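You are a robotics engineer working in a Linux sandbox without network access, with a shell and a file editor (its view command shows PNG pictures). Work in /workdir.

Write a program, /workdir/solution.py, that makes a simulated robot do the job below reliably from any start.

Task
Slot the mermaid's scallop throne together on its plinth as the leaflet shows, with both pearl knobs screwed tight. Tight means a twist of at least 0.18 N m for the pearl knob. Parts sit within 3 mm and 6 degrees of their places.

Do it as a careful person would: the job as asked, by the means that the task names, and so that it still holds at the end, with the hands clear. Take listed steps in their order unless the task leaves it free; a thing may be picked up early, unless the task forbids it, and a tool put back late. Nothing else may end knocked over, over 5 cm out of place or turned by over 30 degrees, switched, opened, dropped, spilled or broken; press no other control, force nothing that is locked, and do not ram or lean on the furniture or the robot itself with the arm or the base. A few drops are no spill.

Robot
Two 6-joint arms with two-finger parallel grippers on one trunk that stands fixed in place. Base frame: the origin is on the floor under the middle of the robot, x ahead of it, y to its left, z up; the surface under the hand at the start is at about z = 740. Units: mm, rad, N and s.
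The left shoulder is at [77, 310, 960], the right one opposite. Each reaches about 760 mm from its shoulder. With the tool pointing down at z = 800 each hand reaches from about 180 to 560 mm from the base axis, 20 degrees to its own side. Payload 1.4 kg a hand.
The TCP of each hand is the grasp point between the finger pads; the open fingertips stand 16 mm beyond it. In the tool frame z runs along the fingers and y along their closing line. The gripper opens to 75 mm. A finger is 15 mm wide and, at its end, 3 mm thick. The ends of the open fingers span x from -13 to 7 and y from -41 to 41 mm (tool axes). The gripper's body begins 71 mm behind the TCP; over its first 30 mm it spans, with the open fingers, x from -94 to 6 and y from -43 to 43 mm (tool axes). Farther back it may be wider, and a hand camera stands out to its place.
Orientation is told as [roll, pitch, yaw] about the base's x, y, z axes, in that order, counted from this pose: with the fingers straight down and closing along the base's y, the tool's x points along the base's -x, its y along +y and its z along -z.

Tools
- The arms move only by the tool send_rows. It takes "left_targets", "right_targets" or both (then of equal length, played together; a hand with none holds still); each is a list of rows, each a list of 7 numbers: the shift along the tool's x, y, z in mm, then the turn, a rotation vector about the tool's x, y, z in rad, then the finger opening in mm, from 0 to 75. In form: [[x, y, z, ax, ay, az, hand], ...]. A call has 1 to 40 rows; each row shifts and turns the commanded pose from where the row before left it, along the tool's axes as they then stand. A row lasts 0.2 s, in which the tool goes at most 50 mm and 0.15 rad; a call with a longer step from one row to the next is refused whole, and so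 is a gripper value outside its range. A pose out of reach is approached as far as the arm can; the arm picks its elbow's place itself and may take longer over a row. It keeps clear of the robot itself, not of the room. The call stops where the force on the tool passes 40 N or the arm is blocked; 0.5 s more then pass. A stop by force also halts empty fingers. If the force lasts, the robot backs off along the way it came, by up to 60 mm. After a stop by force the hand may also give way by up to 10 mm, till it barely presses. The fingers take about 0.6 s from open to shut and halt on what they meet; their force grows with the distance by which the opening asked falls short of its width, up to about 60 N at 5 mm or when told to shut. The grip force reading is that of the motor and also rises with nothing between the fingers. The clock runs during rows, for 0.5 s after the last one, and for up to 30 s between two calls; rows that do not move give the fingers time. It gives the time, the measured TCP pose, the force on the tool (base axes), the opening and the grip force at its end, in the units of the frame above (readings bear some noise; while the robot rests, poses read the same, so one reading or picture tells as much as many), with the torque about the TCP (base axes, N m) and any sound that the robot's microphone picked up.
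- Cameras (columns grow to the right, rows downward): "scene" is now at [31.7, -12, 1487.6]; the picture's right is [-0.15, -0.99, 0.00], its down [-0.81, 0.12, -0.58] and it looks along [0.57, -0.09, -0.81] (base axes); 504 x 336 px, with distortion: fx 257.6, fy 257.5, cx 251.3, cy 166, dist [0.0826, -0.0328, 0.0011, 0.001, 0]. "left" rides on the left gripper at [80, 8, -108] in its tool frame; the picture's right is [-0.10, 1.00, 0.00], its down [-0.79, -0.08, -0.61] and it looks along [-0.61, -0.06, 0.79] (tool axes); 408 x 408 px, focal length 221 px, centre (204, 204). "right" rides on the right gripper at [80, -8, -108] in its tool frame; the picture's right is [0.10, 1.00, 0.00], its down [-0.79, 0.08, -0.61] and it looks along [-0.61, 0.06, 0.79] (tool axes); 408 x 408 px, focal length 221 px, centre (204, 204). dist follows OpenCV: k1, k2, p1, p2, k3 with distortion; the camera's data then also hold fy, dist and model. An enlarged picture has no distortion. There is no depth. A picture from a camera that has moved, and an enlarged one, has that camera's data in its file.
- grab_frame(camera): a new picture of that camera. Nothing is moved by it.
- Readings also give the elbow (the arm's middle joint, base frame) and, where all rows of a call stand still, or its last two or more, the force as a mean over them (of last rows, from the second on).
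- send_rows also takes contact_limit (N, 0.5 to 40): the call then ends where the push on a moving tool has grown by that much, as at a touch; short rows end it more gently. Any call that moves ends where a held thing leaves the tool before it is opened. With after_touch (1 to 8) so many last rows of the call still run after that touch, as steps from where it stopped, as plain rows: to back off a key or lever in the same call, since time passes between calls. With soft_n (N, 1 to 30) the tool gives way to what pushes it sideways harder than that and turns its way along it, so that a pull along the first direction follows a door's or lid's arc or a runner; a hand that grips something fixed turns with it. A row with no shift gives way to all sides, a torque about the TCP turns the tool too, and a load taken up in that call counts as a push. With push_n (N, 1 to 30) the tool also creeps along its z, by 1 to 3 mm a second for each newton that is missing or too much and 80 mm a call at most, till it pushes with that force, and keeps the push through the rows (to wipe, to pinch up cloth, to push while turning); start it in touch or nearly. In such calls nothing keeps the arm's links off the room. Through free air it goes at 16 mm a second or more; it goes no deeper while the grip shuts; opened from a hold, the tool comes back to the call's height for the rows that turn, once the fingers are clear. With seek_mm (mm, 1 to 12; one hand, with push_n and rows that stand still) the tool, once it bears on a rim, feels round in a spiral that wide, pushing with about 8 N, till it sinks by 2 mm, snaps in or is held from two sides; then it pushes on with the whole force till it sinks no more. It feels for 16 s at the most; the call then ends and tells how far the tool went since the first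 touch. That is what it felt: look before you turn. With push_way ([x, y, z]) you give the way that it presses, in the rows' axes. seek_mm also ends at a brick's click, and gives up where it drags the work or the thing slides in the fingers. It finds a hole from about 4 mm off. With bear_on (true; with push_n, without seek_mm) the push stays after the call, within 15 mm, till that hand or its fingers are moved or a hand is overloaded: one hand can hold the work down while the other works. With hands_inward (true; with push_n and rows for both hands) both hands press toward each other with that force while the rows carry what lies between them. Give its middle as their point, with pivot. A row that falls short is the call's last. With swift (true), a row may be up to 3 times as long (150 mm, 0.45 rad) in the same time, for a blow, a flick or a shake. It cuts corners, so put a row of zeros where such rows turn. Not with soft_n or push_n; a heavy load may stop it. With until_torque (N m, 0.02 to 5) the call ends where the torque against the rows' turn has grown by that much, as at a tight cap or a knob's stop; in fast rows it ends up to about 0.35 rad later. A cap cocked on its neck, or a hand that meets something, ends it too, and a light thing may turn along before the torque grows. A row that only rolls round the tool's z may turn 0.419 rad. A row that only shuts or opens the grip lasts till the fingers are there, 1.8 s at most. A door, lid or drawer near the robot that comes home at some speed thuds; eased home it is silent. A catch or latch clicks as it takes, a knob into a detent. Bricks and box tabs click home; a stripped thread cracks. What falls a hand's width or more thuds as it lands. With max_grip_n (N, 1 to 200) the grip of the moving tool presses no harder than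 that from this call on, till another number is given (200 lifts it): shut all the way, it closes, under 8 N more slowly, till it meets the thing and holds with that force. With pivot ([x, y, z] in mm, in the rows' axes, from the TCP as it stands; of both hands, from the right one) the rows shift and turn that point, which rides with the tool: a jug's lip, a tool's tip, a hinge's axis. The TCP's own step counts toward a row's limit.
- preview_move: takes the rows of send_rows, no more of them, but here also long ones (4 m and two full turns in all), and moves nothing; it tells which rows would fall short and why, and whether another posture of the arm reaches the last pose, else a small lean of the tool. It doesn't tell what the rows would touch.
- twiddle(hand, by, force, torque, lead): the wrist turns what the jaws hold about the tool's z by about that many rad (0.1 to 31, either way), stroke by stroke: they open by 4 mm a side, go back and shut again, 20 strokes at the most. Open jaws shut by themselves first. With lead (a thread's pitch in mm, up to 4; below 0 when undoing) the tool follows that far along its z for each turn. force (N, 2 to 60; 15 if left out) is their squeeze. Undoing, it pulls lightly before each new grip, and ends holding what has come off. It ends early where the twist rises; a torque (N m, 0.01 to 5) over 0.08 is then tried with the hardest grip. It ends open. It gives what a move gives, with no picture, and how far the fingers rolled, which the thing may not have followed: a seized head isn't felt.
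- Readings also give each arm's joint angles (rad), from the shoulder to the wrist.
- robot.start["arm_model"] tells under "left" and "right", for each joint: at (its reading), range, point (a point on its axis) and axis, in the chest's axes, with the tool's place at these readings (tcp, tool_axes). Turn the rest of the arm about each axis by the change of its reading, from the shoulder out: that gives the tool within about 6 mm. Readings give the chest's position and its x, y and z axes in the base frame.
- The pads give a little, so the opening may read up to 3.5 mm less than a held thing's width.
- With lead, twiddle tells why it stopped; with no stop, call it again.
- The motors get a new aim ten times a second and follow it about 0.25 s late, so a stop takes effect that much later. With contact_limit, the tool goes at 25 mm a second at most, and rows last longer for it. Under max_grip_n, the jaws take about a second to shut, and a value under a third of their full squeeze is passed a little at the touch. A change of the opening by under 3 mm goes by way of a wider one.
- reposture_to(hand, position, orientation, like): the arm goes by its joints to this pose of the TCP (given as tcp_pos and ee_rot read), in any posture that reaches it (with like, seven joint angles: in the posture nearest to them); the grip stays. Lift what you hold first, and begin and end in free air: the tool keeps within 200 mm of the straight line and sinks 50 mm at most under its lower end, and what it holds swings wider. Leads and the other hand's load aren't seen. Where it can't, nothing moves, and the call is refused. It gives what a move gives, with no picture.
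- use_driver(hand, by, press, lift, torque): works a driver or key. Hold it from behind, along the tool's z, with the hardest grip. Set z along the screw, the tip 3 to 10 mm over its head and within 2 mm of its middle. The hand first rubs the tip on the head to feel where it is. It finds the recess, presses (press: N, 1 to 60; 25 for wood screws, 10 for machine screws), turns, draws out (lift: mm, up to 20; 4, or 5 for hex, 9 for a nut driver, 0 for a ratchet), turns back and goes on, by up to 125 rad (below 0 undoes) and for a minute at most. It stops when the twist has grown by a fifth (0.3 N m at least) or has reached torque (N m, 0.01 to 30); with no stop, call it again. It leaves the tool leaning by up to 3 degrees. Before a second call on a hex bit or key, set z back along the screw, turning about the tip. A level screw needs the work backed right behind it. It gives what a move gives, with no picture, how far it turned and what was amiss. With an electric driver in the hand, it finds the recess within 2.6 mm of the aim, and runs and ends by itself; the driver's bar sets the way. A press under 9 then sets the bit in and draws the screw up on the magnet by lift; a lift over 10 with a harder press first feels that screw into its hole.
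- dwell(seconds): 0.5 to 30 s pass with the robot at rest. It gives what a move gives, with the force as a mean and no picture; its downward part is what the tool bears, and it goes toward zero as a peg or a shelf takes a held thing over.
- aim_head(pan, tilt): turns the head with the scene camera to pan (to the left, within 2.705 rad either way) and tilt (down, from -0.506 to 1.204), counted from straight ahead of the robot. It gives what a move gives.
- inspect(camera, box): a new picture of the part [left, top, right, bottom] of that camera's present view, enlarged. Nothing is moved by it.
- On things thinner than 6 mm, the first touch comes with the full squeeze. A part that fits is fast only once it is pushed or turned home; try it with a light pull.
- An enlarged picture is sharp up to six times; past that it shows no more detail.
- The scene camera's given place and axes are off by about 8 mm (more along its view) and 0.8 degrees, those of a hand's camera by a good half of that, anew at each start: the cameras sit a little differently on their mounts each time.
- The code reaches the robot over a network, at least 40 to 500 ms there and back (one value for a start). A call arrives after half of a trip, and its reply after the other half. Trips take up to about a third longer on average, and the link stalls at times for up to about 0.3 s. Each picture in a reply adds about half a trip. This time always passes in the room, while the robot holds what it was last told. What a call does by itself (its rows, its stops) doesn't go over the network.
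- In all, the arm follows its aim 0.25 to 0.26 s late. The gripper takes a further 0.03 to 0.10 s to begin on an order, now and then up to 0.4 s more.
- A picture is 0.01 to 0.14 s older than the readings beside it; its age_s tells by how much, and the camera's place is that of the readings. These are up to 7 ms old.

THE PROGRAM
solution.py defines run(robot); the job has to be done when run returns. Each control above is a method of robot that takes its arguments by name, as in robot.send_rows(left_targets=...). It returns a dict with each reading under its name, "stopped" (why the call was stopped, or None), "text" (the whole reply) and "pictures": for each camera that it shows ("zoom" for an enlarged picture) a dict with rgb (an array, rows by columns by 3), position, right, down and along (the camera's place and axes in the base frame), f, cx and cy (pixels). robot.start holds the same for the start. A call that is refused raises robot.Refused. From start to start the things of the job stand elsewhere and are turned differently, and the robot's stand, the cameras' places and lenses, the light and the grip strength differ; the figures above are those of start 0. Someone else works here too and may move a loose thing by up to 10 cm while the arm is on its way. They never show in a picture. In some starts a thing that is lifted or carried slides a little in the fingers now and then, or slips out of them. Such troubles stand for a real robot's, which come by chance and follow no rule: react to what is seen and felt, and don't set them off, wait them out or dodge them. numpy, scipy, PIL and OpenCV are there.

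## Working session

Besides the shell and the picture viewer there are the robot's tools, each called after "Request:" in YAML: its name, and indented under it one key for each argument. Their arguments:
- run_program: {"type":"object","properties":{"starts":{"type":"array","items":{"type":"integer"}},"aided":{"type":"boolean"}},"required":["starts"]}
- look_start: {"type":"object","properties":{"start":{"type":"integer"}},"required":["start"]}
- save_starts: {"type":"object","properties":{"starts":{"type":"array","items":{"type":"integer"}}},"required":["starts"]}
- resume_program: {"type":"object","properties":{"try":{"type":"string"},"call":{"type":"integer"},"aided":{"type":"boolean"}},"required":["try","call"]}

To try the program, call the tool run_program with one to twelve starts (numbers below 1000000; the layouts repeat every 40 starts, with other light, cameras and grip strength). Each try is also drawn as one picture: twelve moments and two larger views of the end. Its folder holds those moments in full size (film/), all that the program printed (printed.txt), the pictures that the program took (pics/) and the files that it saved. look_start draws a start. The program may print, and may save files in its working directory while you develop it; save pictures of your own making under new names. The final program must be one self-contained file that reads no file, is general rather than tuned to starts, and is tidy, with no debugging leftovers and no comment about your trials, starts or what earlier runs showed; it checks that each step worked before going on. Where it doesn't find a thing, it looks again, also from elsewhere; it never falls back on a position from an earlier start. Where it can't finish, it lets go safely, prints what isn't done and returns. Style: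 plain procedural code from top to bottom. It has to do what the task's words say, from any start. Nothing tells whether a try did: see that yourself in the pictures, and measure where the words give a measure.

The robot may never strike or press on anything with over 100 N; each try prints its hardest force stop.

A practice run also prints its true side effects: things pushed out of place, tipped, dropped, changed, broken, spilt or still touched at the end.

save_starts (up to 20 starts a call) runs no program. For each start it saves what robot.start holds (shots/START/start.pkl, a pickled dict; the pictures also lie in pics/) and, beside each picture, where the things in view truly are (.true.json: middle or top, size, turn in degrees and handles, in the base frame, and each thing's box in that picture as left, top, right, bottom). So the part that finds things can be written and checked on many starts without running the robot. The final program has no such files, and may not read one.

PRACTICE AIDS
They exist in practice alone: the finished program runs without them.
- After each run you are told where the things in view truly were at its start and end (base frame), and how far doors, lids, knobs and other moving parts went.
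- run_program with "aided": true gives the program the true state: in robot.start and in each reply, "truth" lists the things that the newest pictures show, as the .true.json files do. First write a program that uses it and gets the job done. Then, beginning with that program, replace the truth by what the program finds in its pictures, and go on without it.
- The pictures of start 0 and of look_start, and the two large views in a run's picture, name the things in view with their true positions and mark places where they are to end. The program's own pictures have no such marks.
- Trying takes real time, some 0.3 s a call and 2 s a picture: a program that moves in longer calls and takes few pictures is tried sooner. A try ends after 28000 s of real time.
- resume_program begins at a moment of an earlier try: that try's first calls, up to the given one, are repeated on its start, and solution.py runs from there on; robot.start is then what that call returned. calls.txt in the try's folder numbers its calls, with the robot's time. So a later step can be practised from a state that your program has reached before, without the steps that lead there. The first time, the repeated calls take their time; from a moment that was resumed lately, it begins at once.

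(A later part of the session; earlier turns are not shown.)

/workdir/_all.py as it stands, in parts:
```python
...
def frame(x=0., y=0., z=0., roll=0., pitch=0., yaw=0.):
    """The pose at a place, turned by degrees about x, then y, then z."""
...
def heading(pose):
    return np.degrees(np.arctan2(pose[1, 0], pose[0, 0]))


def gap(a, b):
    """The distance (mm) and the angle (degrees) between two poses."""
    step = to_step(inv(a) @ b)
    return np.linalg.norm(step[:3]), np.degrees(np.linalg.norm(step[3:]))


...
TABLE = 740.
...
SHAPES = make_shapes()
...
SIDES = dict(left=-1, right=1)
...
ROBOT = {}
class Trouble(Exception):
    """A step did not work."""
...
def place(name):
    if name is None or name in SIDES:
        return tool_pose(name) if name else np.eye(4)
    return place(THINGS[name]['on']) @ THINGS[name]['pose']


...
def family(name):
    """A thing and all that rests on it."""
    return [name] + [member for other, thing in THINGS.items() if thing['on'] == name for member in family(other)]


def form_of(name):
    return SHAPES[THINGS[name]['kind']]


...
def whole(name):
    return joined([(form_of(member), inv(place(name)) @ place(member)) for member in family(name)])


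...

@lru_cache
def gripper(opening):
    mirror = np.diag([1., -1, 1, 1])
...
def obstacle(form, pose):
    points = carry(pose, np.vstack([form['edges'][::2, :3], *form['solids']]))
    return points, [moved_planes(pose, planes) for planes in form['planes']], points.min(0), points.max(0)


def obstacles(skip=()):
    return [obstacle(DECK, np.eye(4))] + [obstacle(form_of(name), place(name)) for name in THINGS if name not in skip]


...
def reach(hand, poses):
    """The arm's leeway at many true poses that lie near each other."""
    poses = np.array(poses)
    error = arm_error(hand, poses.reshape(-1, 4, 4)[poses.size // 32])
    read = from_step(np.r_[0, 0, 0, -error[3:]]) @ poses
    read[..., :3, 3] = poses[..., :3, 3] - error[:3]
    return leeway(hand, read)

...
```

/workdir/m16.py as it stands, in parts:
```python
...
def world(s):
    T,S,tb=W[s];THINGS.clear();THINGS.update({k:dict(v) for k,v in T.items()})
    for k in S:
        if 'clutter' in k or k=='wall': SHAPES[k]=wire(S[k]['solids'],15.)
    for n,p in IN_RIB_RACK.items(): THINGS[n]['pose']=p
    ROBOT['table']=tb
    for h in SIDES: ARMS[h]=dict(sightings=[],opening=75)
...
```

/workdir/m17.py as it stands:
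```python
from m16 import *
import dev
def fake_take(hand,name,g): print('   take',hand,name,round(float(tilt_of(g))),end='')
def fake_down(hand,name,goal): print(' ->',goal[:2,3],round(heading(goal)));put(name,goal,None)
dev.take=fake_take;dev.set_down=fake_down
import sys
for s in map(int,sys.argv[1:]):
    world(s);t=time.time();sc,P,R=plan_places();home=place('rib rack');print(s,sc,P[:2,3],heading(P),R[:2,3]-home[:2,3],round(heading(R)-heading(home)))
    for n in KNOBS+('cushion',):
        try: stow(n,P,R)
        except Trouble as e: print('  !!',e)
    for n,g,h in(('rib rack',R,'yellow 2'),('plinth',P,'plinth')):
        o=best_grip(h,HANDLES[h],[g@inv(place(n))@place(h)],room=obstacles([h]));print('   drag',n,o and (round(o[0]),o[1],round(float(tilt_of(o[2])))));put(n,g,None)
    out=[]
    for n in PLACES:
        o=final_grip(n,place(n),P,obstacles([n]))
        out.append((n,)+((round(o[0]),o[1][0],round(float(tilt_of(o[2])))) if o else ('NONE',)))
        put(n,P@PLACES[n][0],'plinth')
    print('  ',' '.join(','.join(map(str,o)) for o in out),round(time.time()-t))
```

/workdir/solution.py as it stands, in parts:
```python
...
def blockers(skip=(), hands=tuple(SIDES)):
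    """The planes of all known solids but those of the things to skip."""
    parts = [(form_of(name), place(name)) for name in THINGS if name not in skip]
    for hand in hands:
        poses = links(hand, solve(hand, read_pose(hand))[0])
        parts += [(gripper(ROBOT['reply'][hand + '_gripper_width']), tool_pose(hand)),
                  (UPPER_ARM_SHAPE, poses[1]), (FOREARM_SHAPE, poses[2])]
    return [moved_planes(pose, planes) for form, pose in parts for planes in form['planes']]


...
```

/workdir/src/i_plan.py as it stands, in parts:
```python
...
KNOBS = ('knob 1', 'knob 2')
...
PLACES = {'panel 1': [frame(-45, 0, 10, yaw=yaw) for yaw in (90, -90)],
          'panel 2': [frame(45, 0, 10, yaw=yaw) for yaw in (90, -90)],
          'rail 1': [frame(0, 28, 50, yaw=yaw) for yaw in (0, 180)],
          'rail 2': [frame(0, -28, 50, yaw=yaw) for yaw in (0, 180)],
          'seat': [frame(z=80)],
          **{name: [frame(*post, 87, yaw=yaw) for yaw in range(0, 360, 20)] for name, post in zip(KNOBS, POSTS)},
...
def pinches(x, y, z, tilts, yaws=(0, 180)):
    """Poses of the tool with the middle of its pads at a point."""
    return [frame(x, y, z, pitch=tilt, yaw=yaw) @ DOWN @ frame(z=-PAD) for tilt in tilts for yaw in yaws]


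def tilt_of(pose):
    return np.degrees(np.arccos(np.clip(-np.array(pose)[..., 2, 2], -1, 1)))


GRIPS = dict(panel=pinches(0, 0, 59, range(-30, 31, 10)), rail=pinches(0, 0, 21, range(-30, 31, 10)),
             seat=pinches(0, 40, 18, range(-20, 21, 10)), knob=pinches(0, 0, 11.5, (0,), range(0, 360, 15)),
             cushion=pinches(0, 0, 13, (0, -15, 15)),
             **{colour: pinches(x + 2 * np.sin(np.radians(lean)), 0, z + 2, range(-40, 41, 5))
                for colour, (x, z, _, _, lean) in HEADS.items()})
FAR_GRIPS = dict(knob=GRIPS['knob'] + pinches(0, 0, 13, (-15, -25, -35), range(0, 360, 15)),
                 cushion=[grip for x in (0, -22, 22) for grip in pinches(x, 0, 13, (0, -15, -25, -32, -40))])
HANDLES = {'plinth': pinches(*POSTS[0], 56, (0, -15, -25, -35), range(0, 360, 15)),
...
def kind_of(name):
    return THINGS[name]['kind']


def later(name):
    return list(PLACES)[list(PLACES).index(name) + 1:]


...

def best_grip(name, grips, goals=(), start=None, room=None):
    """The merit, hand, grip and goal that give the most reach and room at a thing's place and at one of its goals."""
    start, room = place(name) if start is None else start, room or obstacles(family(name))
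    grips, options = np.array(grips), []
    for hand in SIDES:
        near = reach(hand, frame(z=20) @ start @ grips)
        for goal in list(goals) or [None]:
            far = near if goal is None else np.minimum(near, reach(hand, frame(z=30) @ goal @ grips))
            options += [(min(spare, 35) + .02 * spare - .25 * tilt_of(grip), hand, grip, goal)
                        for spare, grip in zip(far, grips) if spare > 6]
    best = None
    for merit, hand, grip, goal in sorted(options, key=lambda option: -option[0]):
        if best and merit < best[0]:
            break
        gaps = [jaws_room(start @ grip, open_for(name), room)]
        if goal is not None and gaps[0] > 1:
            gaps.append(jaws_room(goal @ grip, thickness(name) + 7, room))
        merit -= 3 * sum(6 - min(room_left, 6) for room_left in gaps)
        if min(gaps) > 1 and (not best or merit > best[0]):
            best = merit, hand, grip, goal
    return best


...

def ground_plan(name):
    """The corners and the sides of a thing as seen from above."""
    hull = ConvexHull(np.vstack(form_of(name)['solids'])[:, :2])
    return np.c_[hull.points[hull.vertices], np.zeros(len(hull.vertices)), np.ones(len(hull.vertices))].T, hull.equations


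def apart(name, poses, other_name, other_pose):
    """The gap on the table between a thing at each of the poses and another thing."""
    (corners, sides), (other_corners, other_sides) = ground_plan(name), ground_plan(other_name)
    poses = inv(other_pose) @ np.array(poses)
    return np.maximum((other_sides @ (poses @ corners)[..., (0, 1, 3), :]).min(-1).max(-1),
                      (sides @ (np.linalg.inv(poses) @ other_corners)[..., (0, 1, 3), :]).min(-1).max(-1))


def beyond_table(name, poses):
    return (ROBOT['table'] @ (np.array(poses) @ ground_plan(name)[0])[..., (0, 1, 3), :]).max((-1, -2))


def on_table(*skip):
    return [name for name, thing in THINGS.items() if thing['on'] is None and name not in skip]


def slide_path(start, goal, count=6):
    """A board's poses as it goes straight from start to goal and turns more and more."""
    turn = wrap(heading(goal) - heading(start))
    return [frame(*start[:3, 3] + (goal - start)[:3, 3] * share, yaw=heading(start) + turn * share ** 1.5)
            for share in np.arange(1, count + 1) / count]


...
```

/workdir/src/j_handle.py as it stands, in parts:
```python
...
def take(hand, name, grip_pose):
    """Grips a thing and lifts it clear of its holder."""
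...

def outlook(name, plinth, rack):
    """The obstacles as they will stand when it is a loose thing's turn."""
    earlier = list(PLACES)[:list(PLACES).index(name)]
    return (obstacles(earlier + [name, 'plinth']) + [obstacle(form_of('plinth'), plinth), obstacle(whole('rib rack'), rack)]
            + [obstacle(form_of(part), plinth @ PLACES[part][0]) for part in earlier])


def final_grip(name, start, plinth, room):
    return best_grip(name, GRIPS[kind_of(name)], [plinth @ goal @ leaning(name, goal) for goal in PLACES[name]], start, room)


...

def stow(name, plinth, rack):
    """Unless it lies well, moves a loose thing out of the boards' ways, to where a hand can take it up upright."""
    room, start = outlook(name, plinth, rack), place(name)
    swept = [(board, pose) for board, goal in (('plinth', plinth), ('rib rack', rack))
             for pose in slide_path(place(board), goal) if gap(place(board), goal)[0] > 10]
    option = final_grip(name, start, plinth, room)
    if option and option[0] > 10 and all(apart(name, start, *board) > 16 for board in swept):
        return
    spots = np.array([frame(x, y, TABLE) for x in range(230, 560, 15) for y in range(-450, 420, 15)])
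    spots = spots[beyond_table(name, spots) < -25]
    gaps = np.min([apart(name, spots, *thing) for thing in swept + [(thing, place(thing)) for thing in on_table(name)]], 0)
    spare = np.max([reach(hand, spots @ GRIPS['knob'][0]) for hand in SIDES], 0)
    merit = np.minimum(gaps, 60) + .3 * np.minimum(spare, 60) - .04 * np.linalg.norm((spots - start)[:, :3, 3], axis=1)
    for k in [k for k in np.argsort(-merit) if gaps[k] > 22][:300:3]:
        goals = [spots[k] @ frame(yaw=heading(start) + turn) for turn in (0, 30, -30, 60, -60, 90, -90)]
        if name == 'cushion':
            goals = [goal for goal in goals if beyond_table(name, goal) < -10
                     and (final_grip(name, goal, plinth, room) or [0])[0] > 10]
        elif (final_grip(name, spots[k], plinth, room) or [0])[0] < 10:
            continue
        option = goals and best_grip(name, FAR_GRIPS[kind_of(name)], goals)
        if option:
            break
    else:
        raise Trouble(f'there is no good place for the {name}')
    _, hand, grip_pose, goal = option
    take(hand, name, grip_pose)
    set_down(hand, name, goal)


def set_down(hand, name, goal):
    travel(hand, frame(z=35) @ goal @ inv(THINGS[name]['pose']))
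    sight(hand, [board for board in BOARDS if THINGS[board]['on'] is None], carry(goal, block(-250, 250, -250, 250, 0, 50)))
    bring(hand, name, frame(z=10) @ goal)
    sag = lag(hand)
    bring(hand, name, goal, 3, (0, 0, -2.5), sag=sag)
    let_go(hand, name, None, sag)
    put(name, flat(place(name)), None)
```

```bash
cd /workdir; python3 - <<'E'
s=open('src/i_plan.py').read()
s=s.replace("pinches(0, 0, 13, (-15, -25, -35), range(0, 360, 15))","pinches(0, 0, 13, (25, 15, -15, -25, -35), range(0, 360, 15))")
s=s.replace("(0, -15, -25, -32, -40))]","(15, 0, -15, -25, -35, -45))]")
open('src/i_plan.py','w').write(s)
s=open('src/j_handle.py').read()
a=s.index("def outlook");b=s.index("def final_grip")
s=s[:a]+'''def outlook(name, plinth, rack):
    """The obstacles as they will stand when it is a loose thing's turn."""
    earlier = [part for part in PLACES if name in later(part)]
    moved = [(form_of('plinth'), plinth)] + [(form_of(part), plinth @ PLACES[part][0]) for part in earlier]
    moved.append((form_of('rib rack'), place('rib rack')) if name == 'cushion' else (whole('rib rack'), rack))
    return obstacles([*earlier, name, 'plinth', *family('rib rack')]) + [obstacle(*part) for part in moved]


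'''+s[b:]
a=s.index("def stow");b=s.index("def set_down")
s=s[:a]+'''def lies_well(name, pose, plinth, room):
    option = final_grip(name, pose, plinth, room)
    return bool(option) and option[0] > 10


def stow(name, plinth, rack):
    """Unless it lies well, moves a loose thing out of the boards' ways, to where a hand can take it up upright."""
    room, start, grips = outlook(name, plinth, rack), place(name), FAR_GRIPS[kind_of(name)]
    swept = [(board, pose) for board, goal in (('plinth', plinth), ('rib rack', rack))
             for pose in slide_path(place(board), goal) if gap(place(board), goal)[0] > 10]
    if lies_well(name, start, plinth, room) and all(apart(name, start, *board) > 16 for board in swept):
        return
    hands = [hand for hand in SIDES if best_grip(name, grips, hands=[hand])]
    spots = np.array([frame(x, y, TABLE) for x in range(240, 540, 15) for y in range(-450, 420, 15)])
    spots = spots[beyond_table(name, spots) < -25]
    spare = {hand: reach(hand, spots @ GRIPS['knob'][0]).clip(None, 60) for hand in SIDES}
    gaps = np.min([apart(name, spots, thing, place(thing)) for thing in on_table(name)], 0).clip(None, 60)
    lasting = np.min([gaps] + [apart(name, spots, *board) for board in swept], 0)
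    far = np.linalg.norm((spots - start)[:, :3, 3], axis=1)
    for for_good in (True, False)[:2 * bool(hands)]:
        free = lasting if for_good else gaps
        ease_there = np.max([spare[hand] for hand in hands], 0) if for_good else np.minimum(*spare.values())
        order = np.argsort(-(free + .3 * ease_there - .04 * far))
        for k in [k for k in order if free[k] > 22 and ease_there[k] > 10][:120:3]:
            goals = [spots[k] @ frame(yaw=heading(start) + turn) for turn in (0, 30, -30, 60, -60, 90, -90)]
            goals = [goal for goal in goals if beyond_table(name, goal) < -10]
            if for_good and name == 'cushion':
                goals = [goal for goal in goals if lies_well(name, goal, plinth, room)]
            elif for_good and not lies_well(name, spots[k], plinth, room):
                continue
            option = goals and (for_good or far[k] > 50) and best_grip(name, grips, goals, hands=hands)
            if option:
                _, hand, grip_pose, goal = option
                take(hand, name, grip_pose)
                set_down(hand, name, goal)
                return None if for_good else stow(name, plinth, rack)
    raise Trouble(f'there is no good place for the {name}')


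'''+s[b:]
open('src/j_handle.py','w').write(s)
s=open('src/i_plan.py').read()
s=s.replace("start=None, room=None):","start=None, room=None, hands=SIDES):").replace("    for hand in SIDES:\n        near","    for hand in hands:\n        near")
open('src/i_plan.py','w').write(s)
E
sed -i "s/        o=final_grip(n,place(n),P/        if n=='pink 1': put('rib rack',frame(-25)@home,None)\n        o=final_grip(n,place(n),P/" m17.py
timeout 500 python3 m17.py 0 1 2 3 4 > /tmp/a.txt & timeout 500 python3 m17.py 5 6 7 8 9 > /tmp/b.txt; wait; cat /tmp/a.txt /tmp/b.txt | grep -v drag
```

```text
0 5.940324788551507 [398. -24.] -59.99999999999999 [-90.  15.] 0
   take right knob 2 0 -> [ 285. -360.] -60
   take left cushion 35 -> [375.  30.] -5
   take right cushion 0 -> [360. -75.] -5
   take right cushion 0 -> [375.  15.] -35
   take right cushion 0 -> [360. -75.] -35
   take right cushion 0 -> [375.  15.] -35
   take right cushion 0 -> [360. -75.] -35
   take right cushion 0 -> [375.  15.] -35
   take right cushion 0 -> [360. -75.] -35
   take right cushion 0 -> [375.  15.] -35
   take right cushion 0 -> [360. -75.] -35
   take right cushion 0 -> [375.  15.] -35
   take right cushion 0 -> [360. -75.] -35
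   take right cushion 0 -> [375.  15.] -35
   take right cushion 0 -> [360. -75.] -35
   take right cushion 0 -> [375.  15.] -35
   take right cushion 0 -> [360. -75.] -35
   take right cushion 0 -> [375.  15.] -35
   take right cushion 0 -> [360. -75.] -35
   take right cushion 0 -> [375.  15.] -35
   take right cushion 0 -> [360. -75.] -35
   take right cushion 0 -> [375.  15.] -35
   take right cushion 0 -> [360. -75.] -35
   take right cushion 0 -> [375.  15.] -35
   take right cushion 0 -> [360. -75.] -35
   take right cushion 0 -> [375.  15.] -35
   take right cushion 0 -> [360. -75.] -35
   take right cushion 0 -> [375.  15.] -35
   take right cushion 0 -> [360. -75.] -35
   take right cushion 0 -> [375.  15.] -35
   take right cushion 0 -> [360. -75.] -35
   take right cushion 0 -> [375.  15.] -35
   take right cushion 0 -> [360. -75.] -35
   take right cushion 0 -> [375.  15.] -35
   take right cushion 0 -> [360. -75.] -35
   take right cushion 0 -> [375.  15.] -35
   take right cushion 0 -> [360. -75.] -35
   take right cushion 0 -> [375.  15.] -35
   take right cushion 0 -> [360. -75.] -35
   take right cushion 0 -> [375.  15.] -35
   take right cushion 0 -> [360. -75.] -35
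   take right cushion 0 -> [375.  15.] -35
   take right cushion 0 -> [360. -75.] -35
   take right cushion 0 -> [375.  15.] -35
   take right cushion 0 -> [360. -75.] -35
   take right cushion 0 -> [375.  15.] -35
   take right cushion 0 -> [360. -75.] -35
   take right cushion 0 -> [375.  15.] -35
   take right cushion 0 -> [360. -75.] -35
   take right cushion 0 -> [375.  15.] -35
   take right cushion 0 -> [360. -75.] -35
   take right cushion 0 -> [375.  15.] -35
   take right cushion 0 -> [360. -75.] -35
   take right cushion 0 -> [375.  15.] -35
   take right cushion 0 -> [360. -75.] -35
   take right cushion 0 -> [375.  15.] -35
   take right cushion 0 -> [360. -75.] -35
   take right cushion 0 -> [375.  15.] -35
   take right cushion 0 -> [360. -75.] -35
   take right cushion 0 -> [375.  15.] -35
   take right cushion 0 -> [360. -75.] -35
   take right cushion 0 -> [375.  15.] -35
   take right cushion 0 -> [360. -75.] -35
   take right cushion 0 -> [375.  15.] -35
   take right cushion 0 -> [360. -75.] -35
   take right cushion 0 -> [375.  15.] -35
   take right cushion 0 -> [360. -75.] -35
   take right cushion 0 -> [375.  15.] -35
   take right cushion 0 -> [360. -75.] -35
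   take right cushion 0 -> [375.  15.] -35
   take right cushion 0 -> [360. -75.] -35
   take right cushion 0 -> [375.  15.] -35
   take right cushion 0 -> [360. -75.] -35
   take right cushion 0 -> [375.  15.] -35
   take right cushion 0 -> [360. -75.] -35
   take right cushion 0 -> [375.  15.] -35
   take right cushion 0 -> [360. -75.] -35
   take right cushion 0 -> [375.  15.] -35
   take right cushion 0 -> [360. -75.] -35
   take right cushion 0 -> [375.  15.] -35
   take right cushion 0 -> [360. -75.] -35
   take right cushion 0 -> [375.  15.] -35
   take right cushion 0 -> [360. -75.] -35
   take right cushion 0 -> [375.  15.] -35
   take right cushion 0 -> [360. -75.] -35
   take right cushion 0 -> [375.  15.] -35
   take right cushion 0 -> [360. -75.] -35
   take right cushion 0 -> [375.  15.] -35
   take right cushion 0 -> [360. -75.] -35
   take right cushion 0 -> [375.  15.] -35
   take right cushion 0 -> [360. -75.] -35
   take right cushion 0 -> [375.  15.] -35
   take right cushion 0 -> [360. -75.] -35
   take right cushion 0 -> [375.  15.] -35
   take right cushion 0 -> [360. -75.] -35
   take right cushion 0 -> [375.  15.] -35
   take right cushion 0 -> [360. -75.] -35
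   take right cushion 0 -> [375.  15.] -35
   take right cushion 0 -> [360. -75.] -35
   take right cushion 0 -> [375.  15.] -35
   take right cushion 0 -> [360. -75.] -35
   take right cushion 0 -> [375.  15.] -35
   take right cushion 0 -> [360. -75.] -35
   take right cushion 0 -> [375.  15.] -35
   take right cushion 0 -> [360. -75.] -35
   take right cushion 0 -> [375.  15.] -35
   take right cushion 0 -> [360. -75.] -35
   take right cushion 0 -> [375.  15.] -35
   take right cushion 0 -> [360. -75.] -35
   take right cushion 0 -> [375.  15.] -35
   take right cushion 0 -> [360. -75.] -35
   take right cushion 0 -> [375.  15.] -35
   take right cushion 0 -> [360. -75.] -35
   take right cushion 0 -> [375.  15.] -35
   take right cushion 0 -> [360. -75.] -35
   take right cushion 0 -> [375.  15.] -35
   take right cushion 0 -> [360. -75.] -35
   take right cushion 0 -> [375.  15.] -35
   take right cushion 0 -> [360. -75.] -35
   take right cushion 0 -> [375.  15.] -35
   take right cushion 0 -> [360. -75.] -35
   take right cushion 0 -> [375.  15.] -35
   take right cushion 0 -> [360. -75.] -35
   take right cushion 0 -> [375.  15.] -35
   take right cushion 0 -> [360. -75.] -35
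   take right cushion 0 -> [375.  15.] -35
   take right cushion 0 -> [360. -75.] -35
   take right cushion 0 -> [375.  15.] -35
   take right cushion 0 -> [360. -75.] -35
   take right cushion 0 -> [375.  15.] -35
   take right cushion 0 -> [360. -75.] -35
   take right cushion 0 -> [375.  15.] -35
   take right cushion 0 -> [360. -75.] -35
   take right cushion 0 -> [375.  15.] -35
   take right cushion 0 -> [360. -75.] -35
   take right cushion 0 -> [375.  15.] -35
   take right cushion 0 -> [360. -75.] -35
   take right cushion 0 -> [375.  15.] -35
   take right cushion 0 -> [360. -75.] -35
   take right cushion 0 -> [375.  15.] -35
   take right cushion 0 -> [360. -75.] -35
   take right cushion 0 -> [375.  15.] -35
   take right cushion 0 -> [360. -75.] -35
   take right cushion 0 -> [375.  15.] -35
   take right cushion 0 -> [360. -75.] -35
   take right cushion 0 -> [375.  15.] -35
   take right cushion 0 -> [360. -75.] -35
   take right cushion 0 -> [375.  15.] -35
   take right cushion 0 -> [360. -75.] -35
   take right cushion 0 -> [375.  15.] -35
   take right cushion 0 -> [360. -75.] -35
   take right cushion 0 -> [375.  15.] -35
   take right cushion 0 -> [360. -75.] -35
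   take right cushion 0 -> [375.  15.] -35
   take right cushion 0 -> [360. -75.] -35
   take right cushion 0 -> [375.  15.] -35
   take right cushion 0 -> [360. -75.] -35
   take right cushion 0 -> [375.  15.] -35
   take right cushion 0 -> [360. -75.] -35
   take right cushion 0 -> [375.  15.] -35
   take right cushion 0 -> [360. -75.] -35
   take right cushion 0 -> [375.  15.] -35
   take right cushion 0 -> [360. -75.] -35
   take right cushion 0 -> [375.  15.] -35
   take right cushion 0 -> [360. -75.] -35
   take right cushion 0 -> [375.  15.] -35
   take right cushion 0 -> [360. -75.] -35
   take right cushion 0 -> [375.  15.] -35
   take right cushion 0 -> [360. -75.] -35
   take right cushion 0 -> [375.  15.] -35
   take right cushion 0 -> [360. -75.] -35
   take right cushion 0 -> [375.  15.] -35
   take right cushion 0 -> [360. -75.] -35
   take right cushion 0 -> [375.  15.] -35
   take right cushion 0 -> [360. -75.] -35
   take right cushion 0 -> [375.  15.] -35
   take right cushion 0 -> [360. -75.] -35
   take right cushion 0 -> [375.  15.] -35
   take right cushion 0 -> [360. -75.] -35
   take right cushion 0 -> [375.  15.] -35
   take right cushion 0 -> [360. -75.] -35
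   take right cushion 0 -> [375.  15.] -35
   take right cushion 0 -> [360. -75.] -35
   take right cushion 0 -> [375.  15.] -35
   take right cushion 0 -> [360. -75.] -35
   take right cushion 0 -> [375.  15.] -35
   take right cushion 0 -> [360. -75.] -35
   take right cushion 0 -> [375.  15.] -35
   take right cushion 0 -> [360. -75.] -35
   take right cushion 0 -> [375.  15.] -35
   take right cushion 0 -> [360. -75.] -35
   take right cushion 0 -> [375.  15.] -35
   take right cushion 0 -> [360. -75.] -35
   take right cushion 0 -> [375.  15.] -35
   take right cushion 0 -> [360. -75.] -35
   take right cushion 0 -> [375.  15.] -35
   take right cushion 0 -> [360. -75.] -35
   take right cushion 0 -> [375.  15.] -35
   take right cushion 0 -> [360. -75.] -35
   take right cushion 0 -> [375.  15.] -35
   take right cushion 0 -> [360. -75.] -35
   take right cushion 0 -> [375.  15.] -35
   take right cushion 0 -> [360. -75.] -35
   take right cushion 0 -> [375.  15.] -35
   take right cushion 0 -> [360. -75.] -35
   take right cushion 0 -> [375.  15.] -35
   take right cushion 0 -> [360. -75.] -35
   take right cushion 0 -> [375.  15.] -35
   take right cushion 0 -> [360. -75.] -35
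   take right cushion 0 -> [375.  15.] -35
   take right cushion 0 -> [360. -75.] -35
   take right cushion 0 -> [375.  15.] -35
   take right cushion 0 -> [360. -75.] -35
   take right cushion 0 -> [375.  15.] -35
   take right cushion 0 -> [360. -75.] -35
   take right cushion 0 -> [375.  15.] -35
   take right cushion 0 -> [360. -75.] -35
   take right cushion 0 -> [375.  15.] -35
   take right cushion 0 -> [360. -75.] -35
   take right cushion 0 -> [375.  15.] -35
   take right cushion 0 -> [360. -75.] -35
   take right cushion 0 -> [375.  15.] -35
   take right cushion 0 -> [360. -75.] -35
   take right cushion 0 -> [375.  15.] -35
   take right cushion 0 -> [360. -75.] -35
   take right cushion 0 -> [375.  15.] -35
   take right cushion 0 -> [360. -75.] -35
   take right cushion 0 -> [375.  15.] -35
   take right cushion 0 -> [360. -75.] -35
   take right cushion 0 -> [375.  15.] -35
   take right cushion 0 -> [360. -75.] -35
   take right cushion 0 -> [375.  15.] -35
   take right cushion 0 -> [360. -75.] -35
   take right cushion 0 -> [375.  15.] -35
   take right cushion 0 -> [360. -75.] -35
   take right cushion 0 -> [375.  15.] -35
   take right cushion 0 -> [360. -75.] -35
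   take right cushion 0 -> [375.  15.] -35
   take right cushion 0 -> [360. -75.] -35
   take right cushion 0 -> [375.  15.] -35
   take right cushion 0 -> [360. -75.] -35
   take right cushion 0 -> [375.  15.] -35
   take right cushion 0 -> [360. -75.] -35
   take right cushion 0 -> [375.  15.] -35
   take right cushion 0 -> [360. -75.] -35
   take right cushion 0 -> [375.  15.] -35
   take right cushion 0 -> [360. -75.] -35
   take right cushion 0 -> [375.  15.] -35
   take right cushion 0 -> [360. -75.] -35
   take right cushion 0 -> [375.  15.] -35
   take right cushion 0 -> [360. -75.] -35
   take right cushion 0 -> [375.  15.] -35
   take right cushion 0 -> [360. -75.] -35
   take right cushion 0 -> [375.  15.] -35
   take right cushion 0 -> [360. -75.] -35
   take right cushion 0 -> [375.  15.] -35
   take right cushion 0 -> [360. -75.] -35
   take right cushion 0 -> [375.  15.] -35
   take right cushion 0 -> [360. -75.] -35
   take right cushion 0 -> [375.  15.] -35
   take right cushion 0 -> [360. -75.] -35
   take right cushion 0 -> [375.  15.] -35
   take right cushion 0 -> [360. -75.] -35
   take right cushion 0 -> [375.  15.] -35
   take right cushion 0 -> [360. -75.] -35
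   take right cushion 0 -> [375.  15.] -35
   take right cushion 0 -> [360. -75.] -35
   take right cushion 0 -> [375.  15.] -35
   take right cushion 0 -> [360. -75.] -35
   take right cushion 0 -> [375.  15.] -35
   take right cushion 0 -> [360. -75.] -35
   take right cushion 0 -> [375.  15.] -35
   take right cushion 0 -> [360. -75.] -35
   take right cushion 0 -> [375.  15.] -35
< truncated lines 276-1695 >
...left cushion 0 -> [390.  45.] 26
   take left cushion 0 -> [375. -15.] 26
   take left cushion 0 -> [390.  45.] 26
   take left cushion 0 -> [375. -15.] 26
   take left cushion 0 -> [390.  45.] 26
   take left cushion 0 -> [375. -15.] 26
   take left cushion 0 -> [390.  45.] 26
   take left cushion 0 -> [375. -15.] 26
   take left cushion 0 -> [390.  45.] 26
   take left cushion 0 -> [375. -15.] 26
   take left cushion 0 -> [390.  45.] 26
   take left cushion 0 -> [375. -15.] 26
   take left cushion 0 -> [390.  45.] 26
   take left cushion 0 -> [375. -15.] 26
   take left cushion 0 -> [390.  45.] 26
   take left cushion 0 -> [375. -15.] 26
   take left cushion 0 -> [390.  45.] 26
   take left cushion 0 -> [375. -15.] 26
   take left cushion 0 -> [390.  45.] 26
   take left cushion 0 -> [375. -15.] 26
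   take left cushion 0 -> [390.  45.] 26
   take left cushion 0 -> [375. -15.] 26
   take left cushion 0 -> [390.  45.] 26
   take left cushion 0 -> [375. -15.] 26
   take left cushion 0 -> [390.  45.] 26
   take left cushion 0 -> [375. -15.] 26
   take left cushion 0 -> [390.  45.] 26
   take left cushion 0 -> [375. -15.] 26
   take left cushion 0 -> [390.  45.] 26
   take left cushion 0 -> [375. -15.] 26
   take left cushion 0 -> [390.  45.] 26
   take left cushion 0 -> [375. -15.] 26
   take left cushion 0 -> [390.  45.] 26
   take left cushion 0 -> [375. -15.] 26
   take left cushion 0 -> [390.  45.] 26
   take left cushion 0 -> [375. -15.] 26
   take left cushion 0 -> [390.  45.] 26
   take left cushion 0 -> [375. -15.] 26
   take left cushion 0 -> [390.  45.] 26
   take left cushion 0 -> [375. -15.] 26
   take left cushion 0 -> [390.  45.] 26
   take left cushion 0 -> [375. -15.] 26
   take left cushion 0 -> [390.  45.] 26
   take left cushion 0 -> [375. -15.] 26
   take left cushion 0 -> [390.  45.] 26
   take left cushion 0 -> [375. -15.] 26
   take left cushion 0 -> [390.  45.] 26
   take left cushion 0 -> [375. -15.] 26
   take left cushion 0 -> [390.  45.] 26
   take left cushion 0 -> [375. -15.] 26
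   take left cushion 0 -> [390.  45.] 26
   take left cushion 0 -> [375. -15.] 26
   take left cushion 0 -> [390.  45.] 26
   take left cushion 0 -> [375. -15.] 26
   take left cushion 0 -> [390.  45.] 26
   take left cushion 0 -> [375. -15.] 26
   take left cushion 0 -> [390.  45.] 26
   take left cushion 0 -> [375. -15.] 26
   take left cushion 0 -> [390.  45.] 26
   take left cushion 0 -> [375. -15.] 26
   take left cushion 0 -> [390.  45.] 26
   take left cushion 0 -> [375. -15.] 26
   take left cushion 0 -> [390.  45.] 26
   take left cushion 0 -> [375. -15.] 26
   take left cushion 0 -> [390.  45.] 26
   take left cushion 0 -> [375. -15.] 26
   take left cushion 0 -> [390.  45.] 26
   take left cushion 0 -> [375. -15.] 26
   take left cushion 0 -> [390.  45.] 26
   take left cushion 0 -> [375. -15.] 26
   take left cushion 0 -> [390.  45.] 26
   take left cushion 0 -> [375. -15.] 26
   take left cushion 0 -> [390.  45.] 26
   take left cushion 0 -> [375. -15.] 26
   take left cushion 0 -> [390.  45.] 26
   take left cushion 0 -> [375. -15.] 26
   take left cushion 0 -> [390.  45.] 26
   take left cushion 0 -> [375. -15.] 26
   take left cushion 0 -> [390.  45.] 26
   take left cushion 0 -> [375. -15.] 26
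   take left cushion 0 -> [390.  45.] 26
   take left cushion 0 -> [375. -15.] 26
   take left cushion 0 -> [390.  45.] 26
   take left cushion 0 -> [375. -15.] 26
   take left cushion 0 -> [390.  45.] 26
   take left cushion 0 -> [375. -15.] 26
   take left cushion 0 -> [390.  45.] 26
   take left cushion 0 -> [375. -15.] 26
   take left cushion 0 -> [390.  45.] 26
   take left cushion 0 -> [375. -15.] 26
   take left cushion 0 -> [390.  45.] 26
   take left cushion 0 -> [375. -15.] 26
   take left cushion 0 -> [390.  45.] 26
   take left cushion 0 -> [375. -15.] 26
   take left cushion 0 -> [390.  45.] 26
   take left cushion 0 -> [375. -15.] 26
   take left cushion 0 -> [390.  45.] 26
   take left cushion 0 -> [375. -15.] 26
   take left cushion 0 -> [390.  45.] 26
   take left cushion 0 -> [375. -15.] 26
   take left cushion 0 -> [390.  45.] 26
   take left cushion 0 -> [375. -15.] 26
   take left cushion 0 -> [390.  45.] 26
   take left cushion 0 -> [375. -15.] 26
   take left cushion 0 -> [390.  45.] 26
   take left cushion 0 -> [375. -15.] 26
   take left cushion 0 -> [390.  45.] 26
   take left cushion 0 -> [375. -15.] 26
   take left cushion 0 -> [390.  45.] 26
   take left cushion 0 -> [375. -15.] 26
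   take left cushion 0 -> [390.  45.] 26
   take left cushion 0 -> [375. -15.] 26
   take left cushion 0 -> [390.  45.] 26
   take left cushion 0 -> [375. -15.] 26
   take left cushion 0 -> [390.  45.] 26
   take left cushion 0 -> [375. -15.] 26
   take left cushion 0 -> [390.  45.] 26
   take left cushion 0 -> [375. -15.] 26
   take left cushion 0 -> [390.  45.] 26
   take left cushion 0 -> [375. -15.] 26
   take left cushion 0 -> [390.  45.] 26
   take left cushion 0 -> [375. -15.] 26
   take left cushion 0 -> [390.  45.] 26
   take left cushion 0 -> [375. -15.] 26
   take left cushion 0 -> [390.  45.] 26
   take left cushion 0 -> [375. -15.] 26
   take left cushion 0 -> [390.  45.] 26
   take left cushion 0 -> [375. -15.] 26
   take left cushion 0 -> [390.  45.] 26
   take left cushion 0 -> [375. -15.] 26
   take left cushion 0 -> [390.  45.] 26
   take left cushion 0 -> [375. -15.] 26
   take left cushion 0 -> [390.  45.] 26
   take left cushion 0 -> [375. -15.] 26
   take left cushion 0 -> [390.  45.] 26
   take left cushion 0 -> [375. -15.] 26
   take left cushion 0 -> [390.  45.] 26
   take left cushion 0 -> [375. -15.] 26
   take left cushion 0 -> [390.  45.] 26
   take left cushion 0 -> [375. -15.] 26
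   take left cushion 0 -> [390.  45.] 26
   take left cushion 0 -> [375. -15.] 26
   take left cushion 0 -> [390.  45.] 26
   take left cushion 0 -> [375. -15.] 26
   take left cushion 0 -> [390.  45.] 26
   take left cushion 0 -> [375. -15.] 26
   take left cushion 0 -> [390.  45.] 26
   take left cushion 0 -> [375. -15.] 26
   take left cushion 0 -> [390.  45.] 26
   take left cushion 0 -> [375. -15.] 26
   take left cushion 0 -> [390.  45.] 26
   take left cushion 0 -> [375. -15.] 26
   take left cushion 0 -> [390.  45.] 26
   take left cushion 0 -> [375. -15.] 26
   take left cushion 0 -> [390.  45.] 26
   take left cushion 0 -> [375. -15.] 26
   take left cushion 0 -> [390.  45.] 26
   take left cushion 0 -> [375. -15.] 26
   take left cushion 0 -> [390.  45.] 26
   take left cushion 0 -> [375. -15.] 26
   take left cushion 0 -> [390.  45.] 26
   take left cushion 0 -> [375. -15.] 26
   take left cushion 0 -> [390.  45.] 26
   take left cushion 0 -> [375. -15.] 26
   take left cushion 0 -> [390.  45.] 26
   take left cushion 0 -> [375. -15.] 26
   take left cushion 0 -> [390.  45.] 26
   take left cushion 0 -> [375. -15.] 26
   take left cushion 0 -> [390.  45.] 26
   take left cushion 0 -> [375. -15.] 26
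   take left cushion 0 -> [390.  45.] 26
   take left cushion 0 -> [375. -15.] 26
   take left cushion 0 -> [390.  45.] 26
   take left cushion 0 -> [375. -15.] 26
   take left cushion 0 -> [390.  45.] 26
   take left cushion 0 -> [375. -15.] 26
   take left cushion 0 -> [390.  45.] 26
   take left cushion 0 -> [375. -15.] 26
   take left cushion 0 -> [390.  45.] 26
   take left cushion 0 -> [375. -15.] 26
   take left cushion 0 -> [390.  45.] 26
   take left cushion 0 -> [375. -15.] 26
   take left cushion 0 -> [390.  45.] 26
   take left cushion 0 -> [375. -15.] 26
   take left cushion 0 -> [390.  45.] 26
   take left cushion 0 -> [375. -15.] 26
   take left cushion 0 -> [390.  45.] 26
   take left cushion 0 -> [375. -15.] 26
   take left cushion 0 -> [390.  45.] 26
   take left cushion 0 -> [375. -15.] 26
   take left cushion 0 -> [390.  45.] 26
   take left cushion 0 -> [375. -15.] 26
   take left cushion 0 -> [390.  45.] 26
   take left cushion 0 -> [375. -15.] 26
   take left cushion 0 -> [390.  45.] 26
   take left cushion 0 -> [375. -15.] 26
   take left cushion 0 -> [390.  45.] 26
   take left cushion 0 -> [375. -15.] 26
   take left cushion 0 -> [390.  45.] 26
   take left cushion 0 -> [375. -15.] 26
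   take left cushion 0 -> [390.  45.] 26
   take left cushion 0 -> [375. -15.] 26
   take left cushion 0 -> [390.  45.] 26
   take left cushion 0 -> [375. -15.] 26
   take left cushion 0 -> [390.  45.] 26
   take left cushion 0 -> [375. -15.] 26
   take left cushion 0 -> [390.  45.] 26
   take left cushion 0 -> [375. -15.] 26
   take left cushion 0 -> [390.  45.] 26
   take left cushion 0 -> [375. -15.] 26
   take left cushion 0 -> [390.  45.] 26
   take left cushion 0 -> [375. -15.] 26
   take left cushion 0 -> [390.  45.] 26
   take left cushion 0 -> [375. -15.] 26
   take left cushion 0 -> [390.  45.] 26
   take left cushion 0 -> [375. -15.] 26
   take left cushion 0 -> [390.  45.] 26
   take left cushion 0 -> [375. -15.] 26
   take left cushion 0 -> [390.  45.] 26
   take left cushion 0 -> [375. -15.] 26
   take left cushion 0 -> [390.  45.] 26
   take left cushion 0 -> [375. -15.] 26
   take left cushion 0 -> [390.  45.] 26
   take left cushion 0 -> [375. -15.] 26
   take left cushion 0 -> [390.  45.] 26
   take left cushion 0 -> [375. -15.] 26
   take left cushion 0 -> [390.  45.] 26
   take left cushion 0 -> [375. -15.] 26
   take left cushion 0 -> [390.  45.] 26
   take left cushion 0 -> [375. -15.] 26
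   take left cushion 0 -> [390.  45.] 26
   take left cushion 0 -> [375. -15.] 26
   take left cushion 0 -> [390.  45.] 26
   take left cushion 0 -> [375. -15.] 26
   take left cushion 0 -> [390.  45.] 26
   take left cushion 0 -> [375. -15.] 26
   take left cushion 0 -> [390.  45.] 26
   take left cushion 0 -> [375. -15.] 26
   take left cushion 0 -> [390.  45.] 26
   take left cushion 0 -> [375. -15.] 26
   take left cushion 0 -> [390.  45.] 26
   take left cushion 0 -> [375. -15.] 26
   take left cushion 0 -> [390.  45.] 26
   take left cushion 0 -> [375. -15.] 26
   take left cushion 0 -> [390.  45.] 26
   take left cushion 0 -> [375. -15.] 26
   take left cushion 0 -> [390.  45.] 26
   take left cushion 0 -> [375. -15.] 26
   take left cushion 0 -> [390.  45.] 26
   take left cushion 0 -> [375. -15.] 26
   take left cushion 0 -> [390.  45.] 26
   take left cushion 0 -> [375. -15.] 26
   take left cushion 0 -> [390.  45.] 26
   take left cushion 0 -> [375. -15.] 26
   take left cushion 0 -> [390.  45.] 26
   take left cushion 0 -> [375. -15.] 26
   take left cushion 0 -> [390.  45.] 26
   take left cushion 0 -> [375. -15.] 26
   take left cushion 0 -> [390.  45.] 26
   take left cushion 0 -> [375. -15.] 26
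   take left cushion 0 -> [390.  45.] 26
   take left cushion 0 -> [375. -15.] 26
   take left cushion 0 -> [390.  45.] 26
   take left cushion 0 -> [375. -15.] 26
   take left cushion 0 -> [390.  45.] 26
   take left cushion 0 -> [375. -15.] 26
   take left cushion 0 -> [390.  45.] 26
   take left cushion 0 -> [375. -15.] 26
   take left cushion 0 -> [390.  45.] 26
   take left cushion 0 -> [375. -15.] 26
   take left cushion 0 -> [390.  45.] 26
   take left cushion 0 -> [375. -15.] 26
   take left cushion 0 -> [390.  45.] 26
   take left cushion 0 -> [375. -15.] 26
   take left cushion 0 -> [390.  45.] 26
   take left cushion 0 -> [375. -15.] 26
   take left cushion 0 -> [390.  45.] 26
   take left cushion 0 -> [375. -15.] 26
   take left cushion 0 -> [390.  45.] 26
   take left cushion 0 -> [375. -15.] 26
   take left cushion 0 -> [390.  45.] 26
   take left cushion 0 -> [375. -15.] 26
   take left cushion 0 -> [390.  45.] 26
   take left cushion 0 -> [375. -15.] 26
   take left cushion 0 -> [390.  45.] 26
   take left cushion 0 -> [375. -15.] 26
   take left cushion 0 -> [390.  45.] 26
   take left cushion 0 -> Traceback (most recent call last):
  File "/workdir/m17.py", line 10, in <module>
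    try: stow(n,P,R)
         ~~~~^^^^^^^
  File "/workdir/_all.py", line 1379, in stow
    return None if for_good else stow(name, plinth, rack)
                                 ~~~~^^^^^^^^^^^^^^^^^^^^
  File "/workdir/_all.py", line 1379, in stow
    return None if for_good else stow(name, plinth, rack)
                                 ~~~~^^^^^^^^^^^^^^^^^^^^
  File "/workdir/_all.py", line 1379, in stow
    return None if for_good else stow(name, plinth, rack)
                                 ~~~~^^^^^^^^^^^^^^^^^^^^
  [Previous line repeated 985 more times]
  File "/workdir/_all.py", line 1378, in stow
    set_down(hand, name, goal)
    ~~~~~~~~^^^^^^^^^^^^^^^^^^
  File "/workdir/m17.py", line 4, in fake_down
    def fake_down(hand,name,goal): print(' ->',goal[:2,3],round(heading(goal)));put(name,goal,None)
                                   ~~~~~^^^^^^^^^^^^^^^^^^^^^^^^^^^^^^^^^^^^^^^
    return array2string(a, max_line_width, precision, suppress_small, ' ', "")
    return _array2string(a, options, separator, prefix)
    return f(self, *args, **kwargs)
    format_function = _get_format_function(data, **options)
    return formatdict['float']()
           ~~~~~~~~~~~~~~~~~~~^^
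    'float': lambda: FloatingFormat(
                     ~~~~~~~~~~~~~~^
        data, precision, floatmode, suppress, sign, legacy=legacy),
        ^^^^^^^^^^^^^^^^^^^^^^^^^^^^^^^^^^^^^^^^^^^^^^^^^^^^^^^^^^
    self.fillFormat(data)
    ~~~~~~~~~~~~~~~^^^^^^
    max_val = np.max(abs_non_zero)
    return _wrapreduction(a, np.maximum, 'max', axis, None, out,
                          keepdims=keepdims, initial=initial, where=where)
RecursionError: maximum recursion depth exceeded
Traceback (most recent call last):
  File "/workdir/m17.py", line 10, in <module>
    try: stow(n,P,R)
         ~~~~^^^^^^^
  File "/workdir/_all.py", line 1379, in stow
    return None if for_good else stow(name, plinth, rack)
                                 ~~~~^^^^^^^^^^^^^^^^^^^^
  File "/workdir/_all.py", line 1379, in stow
    return None if for_good else stow(name, plinth, rack)
                                 ~~~~^^^^^^^^^^^^^^^^^^^^
  File "/workdir/_all.py", line 1379, in stow
    return None if for_good else stow(name, plinth, rack)
                                 ~~~~^^^^^^^^^^^^^^^^^^^^
  File "/workdir/_all.py", line 1378, in stow
    set_down(hand, name, goal)
    ~~~~~~~~^^^^^^^^^^^^^^^^^^
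  File "/workdir/m17.py", line 4, in fake_down
    def fake_down(hand,name,goal): print(' ->',goal[:2,3],round(heading(goal)));put(name,goal,None)
                                   ~~~~~^^^^^^^^^^^^^^^^^^^^^^^^^^^^^^^^^^^^^^^
RecursionError: maximum recursion depth exceeded
```

```bash
cd /workdir; python3 - <<'E'
s=open('src/j_handle.py').read()
a=s.index("def stow");b=s.index("def set_down")
s=s[:a]+'''def stow(name, plinth, rack):
    """If need be, moves a loose thing out of the boards' ways, or to where a hand can take it up upright at its turn."""
    start, grips, now, then = place(name), FAR_GRIPS[kind_of(name)], obstacles([name]), outlook(name, plinth, rack)
    swept = [(board, pose) for board, goal in (('plinth', plinth), ('rib rack', rack))
             for pose in slide_path(place(board), goal) if gap(place(board), goal)[0] > 1]
    in_the_way = any(apart(name, start, *board) < 16 for board in swept)
    if not in_the_way and (swept or lies_well(name, start, plinth, then)):
        return
    spots = np.array([frame(x, y, TABLE) for x in range(240, 600, 20) for y in range(-460, 420, 20)])
    spots = spots[beyond_table(name, spots) < -15]
    others = swept + [(thing, place(thing)) for thing in on_table(name)] + [('rib rack', ROBOT['rack home'])]
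    gaps = np.min([apart(name, spots, *thing) for thing in others], 0).clip(None, 60)
    spare = np.max([reach(hand, spots @ GRIPS['knob'][0]) for hand in SIDES], 0).clip(None, 60)
    order = np.argsort(.04 * np.linalg.norm((spots - start)[:, :3, 3], axis=1) - gaps - .3 * spare)
    option = None
    for k in order[gaps[order] > 12]:
        goals = [spots[k] @ frame(yaw=heading(start) + turn) for turn in (0, 30, -30, 60, -60, 90, -90)]
        goals = [goal for goal in goals if beyond_table(name, goal) < -10 and min(apart(name, goal, *thing) for thing in others) > 18]
        move = goals and best_grip(name, grips, goals, room=now)
        if move and lies_well(name, move[3], plinth, then):
            option = move
            break
        option = option or (in_the_way and move)
    if option:
        _, hand, grip_pose, goal = option
        take(hand, name, grip_pose)
        set_down(hand, name, goal)
    elif in_the_way:
        raise Trouble(f'there is no place for the {name}')


'''+s[b:]
open('src/j_handle.py','w').write(s)
s=open('src/i_plan.py').read()
s=s.replace("start=None, room=None, hands=SIDES):","start=None, room=None):").replace("    for hand in hands:\n        near","    for hand in SIDES:\n        near")
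s=s.replace("def ground_plan(name):","@lru_cache\ndef ground_plan(kind):").replace("""    \"\"\"The corners and the sides of a thing as seen from above.\"\"\"
    hull = ConvexHull(np.vstack(form_of(name)['solids'])""","""    \"\"\"The corners and the sides of a shape as seen from above.\"\"\"
    hull = ConvexHull(np.vstack(SHAPES[kind]['solids'])""").replace("ground_plan(name), ground_plan(other_name)","ground_plan(kind_of(name)), ground_plan(kind_of(other_name))").replace("ground_plan(name)[0]","ground_plan(kind_of(name))[0]")
open('src/i_plan.py','w').write(s)
s=open('m17.py').read()
s=s.replace("    for n in KNOBS+('cushion',):\n        try: stow(n,P,R)\n        except Trouble as e: print('  !!',e)\n","    ROBOT['rack home']=home\n    def st():\n      for n in KNOBS+('cushion',):\n        try: stow(n,P,R)\n        except Trouble as e: print('  !!',e)\n    st()\n")
s=s.replace("    out=[]","    print('   dragged');st();out=[]").replace("world(s);","world(s);ground_plan.cache_clear();")
s=s.replace("out.append((n,)+((round(o[0]),o[1][0],round(float(tilt_of(o[2])))) if o else ('NONE',)))","if not o or o[0]<18: out.append((n,)+((round(o[0]),o[1][0],round(float(tilt_of(o[2])))) if o else ('NONE',)))")
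open('m17.py','w').write(s)
E
timeout 500 python3 m17.py 0 1 2 3 4 > /tmp/a.txt 2>&1 & timeout 500 python3 m17.py 5 6 7 8 9 > /tmp/b.txt 2>&1; wait; cat /tmp/a.txt /tmp/b.txt | grep -v "drag " | head -70 | cut -c1-200
```

```text
0 5.940324788551507 [398. -24.] -59.99999999999999 [-90.  15.] 0
   take right knob 2 0 -> [ 280. -340.] -60
  !! there is no place for the cushion
   dragged
   take left cushion 35 -> [ 480. -160.] -35
   yellow 2,16,l,15 pink 1,14,l,20 12
1 10.588571863045498 [374. -24.] -40.0 [-75.   0.] 0
   take right knob 1 0 -> [ 280. -160.] -30
   take right knob 2 0 -> [ 280. -260.] 0
   dragged
   take left cushion 35 -> [ 480. -160.] -41
    13
2 -10.823456636640415 [ 422. -168.] -90.0 [-135.  -60.] -12
   take right knob 1 0 -> [ 340. -340.] -60
   take right knob 2 0 -> [ 320. -420.] -60
  !! there is no place for the cushion
   dragged
   purple 2,NONE orange 1,NONE orange 2,5,l,40 yellow 1,8,r,15 yellow 2,9,r,0 pink 1,NONE cushion,NONE 14
3 23.296826041959854 [314.  12.] -40.0 [0. 0.] 0
   take left cushion 15 -> [320. 320.] -67
   dragged
   take right knob 2 15 -> [ 240. -140.] 0
   knob 1,NONE 110
4 9.354472821689173 [410. -24.] -40.0 [-90.  15.] 0
   take right knob 1 0 -> [ 320. -160.] -30
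   take right knob 2 25 -> [ 300. -260.] 30
  !! there is no place for the cushion
   dragged
   take right cushion 35 -> [ 500. -180.] -5
   pink 1,18,l,20 14
5 4.15983177644939 [410. -24.] -40.0 [-105.   15.] 0
   take right knob 1 0 -> [ 320. -180.] 0
   take right knob 2 0 -> [ 300. -280.] 0
   take right cushion 45 -> [ 580. -460.] -64
   dragged
   take right cushion 25 -> [ 540. -160.] -4
   pink 1,9,l,20 14
6 17.618156844581975 [338. -96.] -80.0 [-75. -15.] -24
   take right knob 1 0 -> [ 240. -280.] 0
   take left knob 2 0 -> [300.  40.] -30
   take left cushion 35 -> [540. -20.] -36
   dragged
   cushion,NONE 25
7 14.79144442912446 [362.   0.] -40.0 [-60.   0.] 0
   take right knob 1 25 -> [ 280. -200.] 30
   take right knob 2 0 -> [ 280. -120.] 0
   take right cushion 45 -> [ 520. -460.] -66
   dragged
   take right cushion 15 -> [ 480. -140.] -6
    19
8 20.224692812182006 [ 350. -168.] -90.0 [-75.  15.] -24
   take right knob 2 0 -> [ 240. -440.] -90
  !! there is no place for the cushion
   dragged
   pink 1,-3,l,40 cushion,12,r,15 19
9 7.137880861112208 [386. -24.] -80.0 [-60. -30.] 0
   take right knob 2 0 -> [ 260. -280.] -60
  !! there is no place for the cushion
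   dragged
   panel 2,NONE seat,15,r,10 purple 1,17,l,35 orange 1,14,l,35 cushion,11,l,15 13
```

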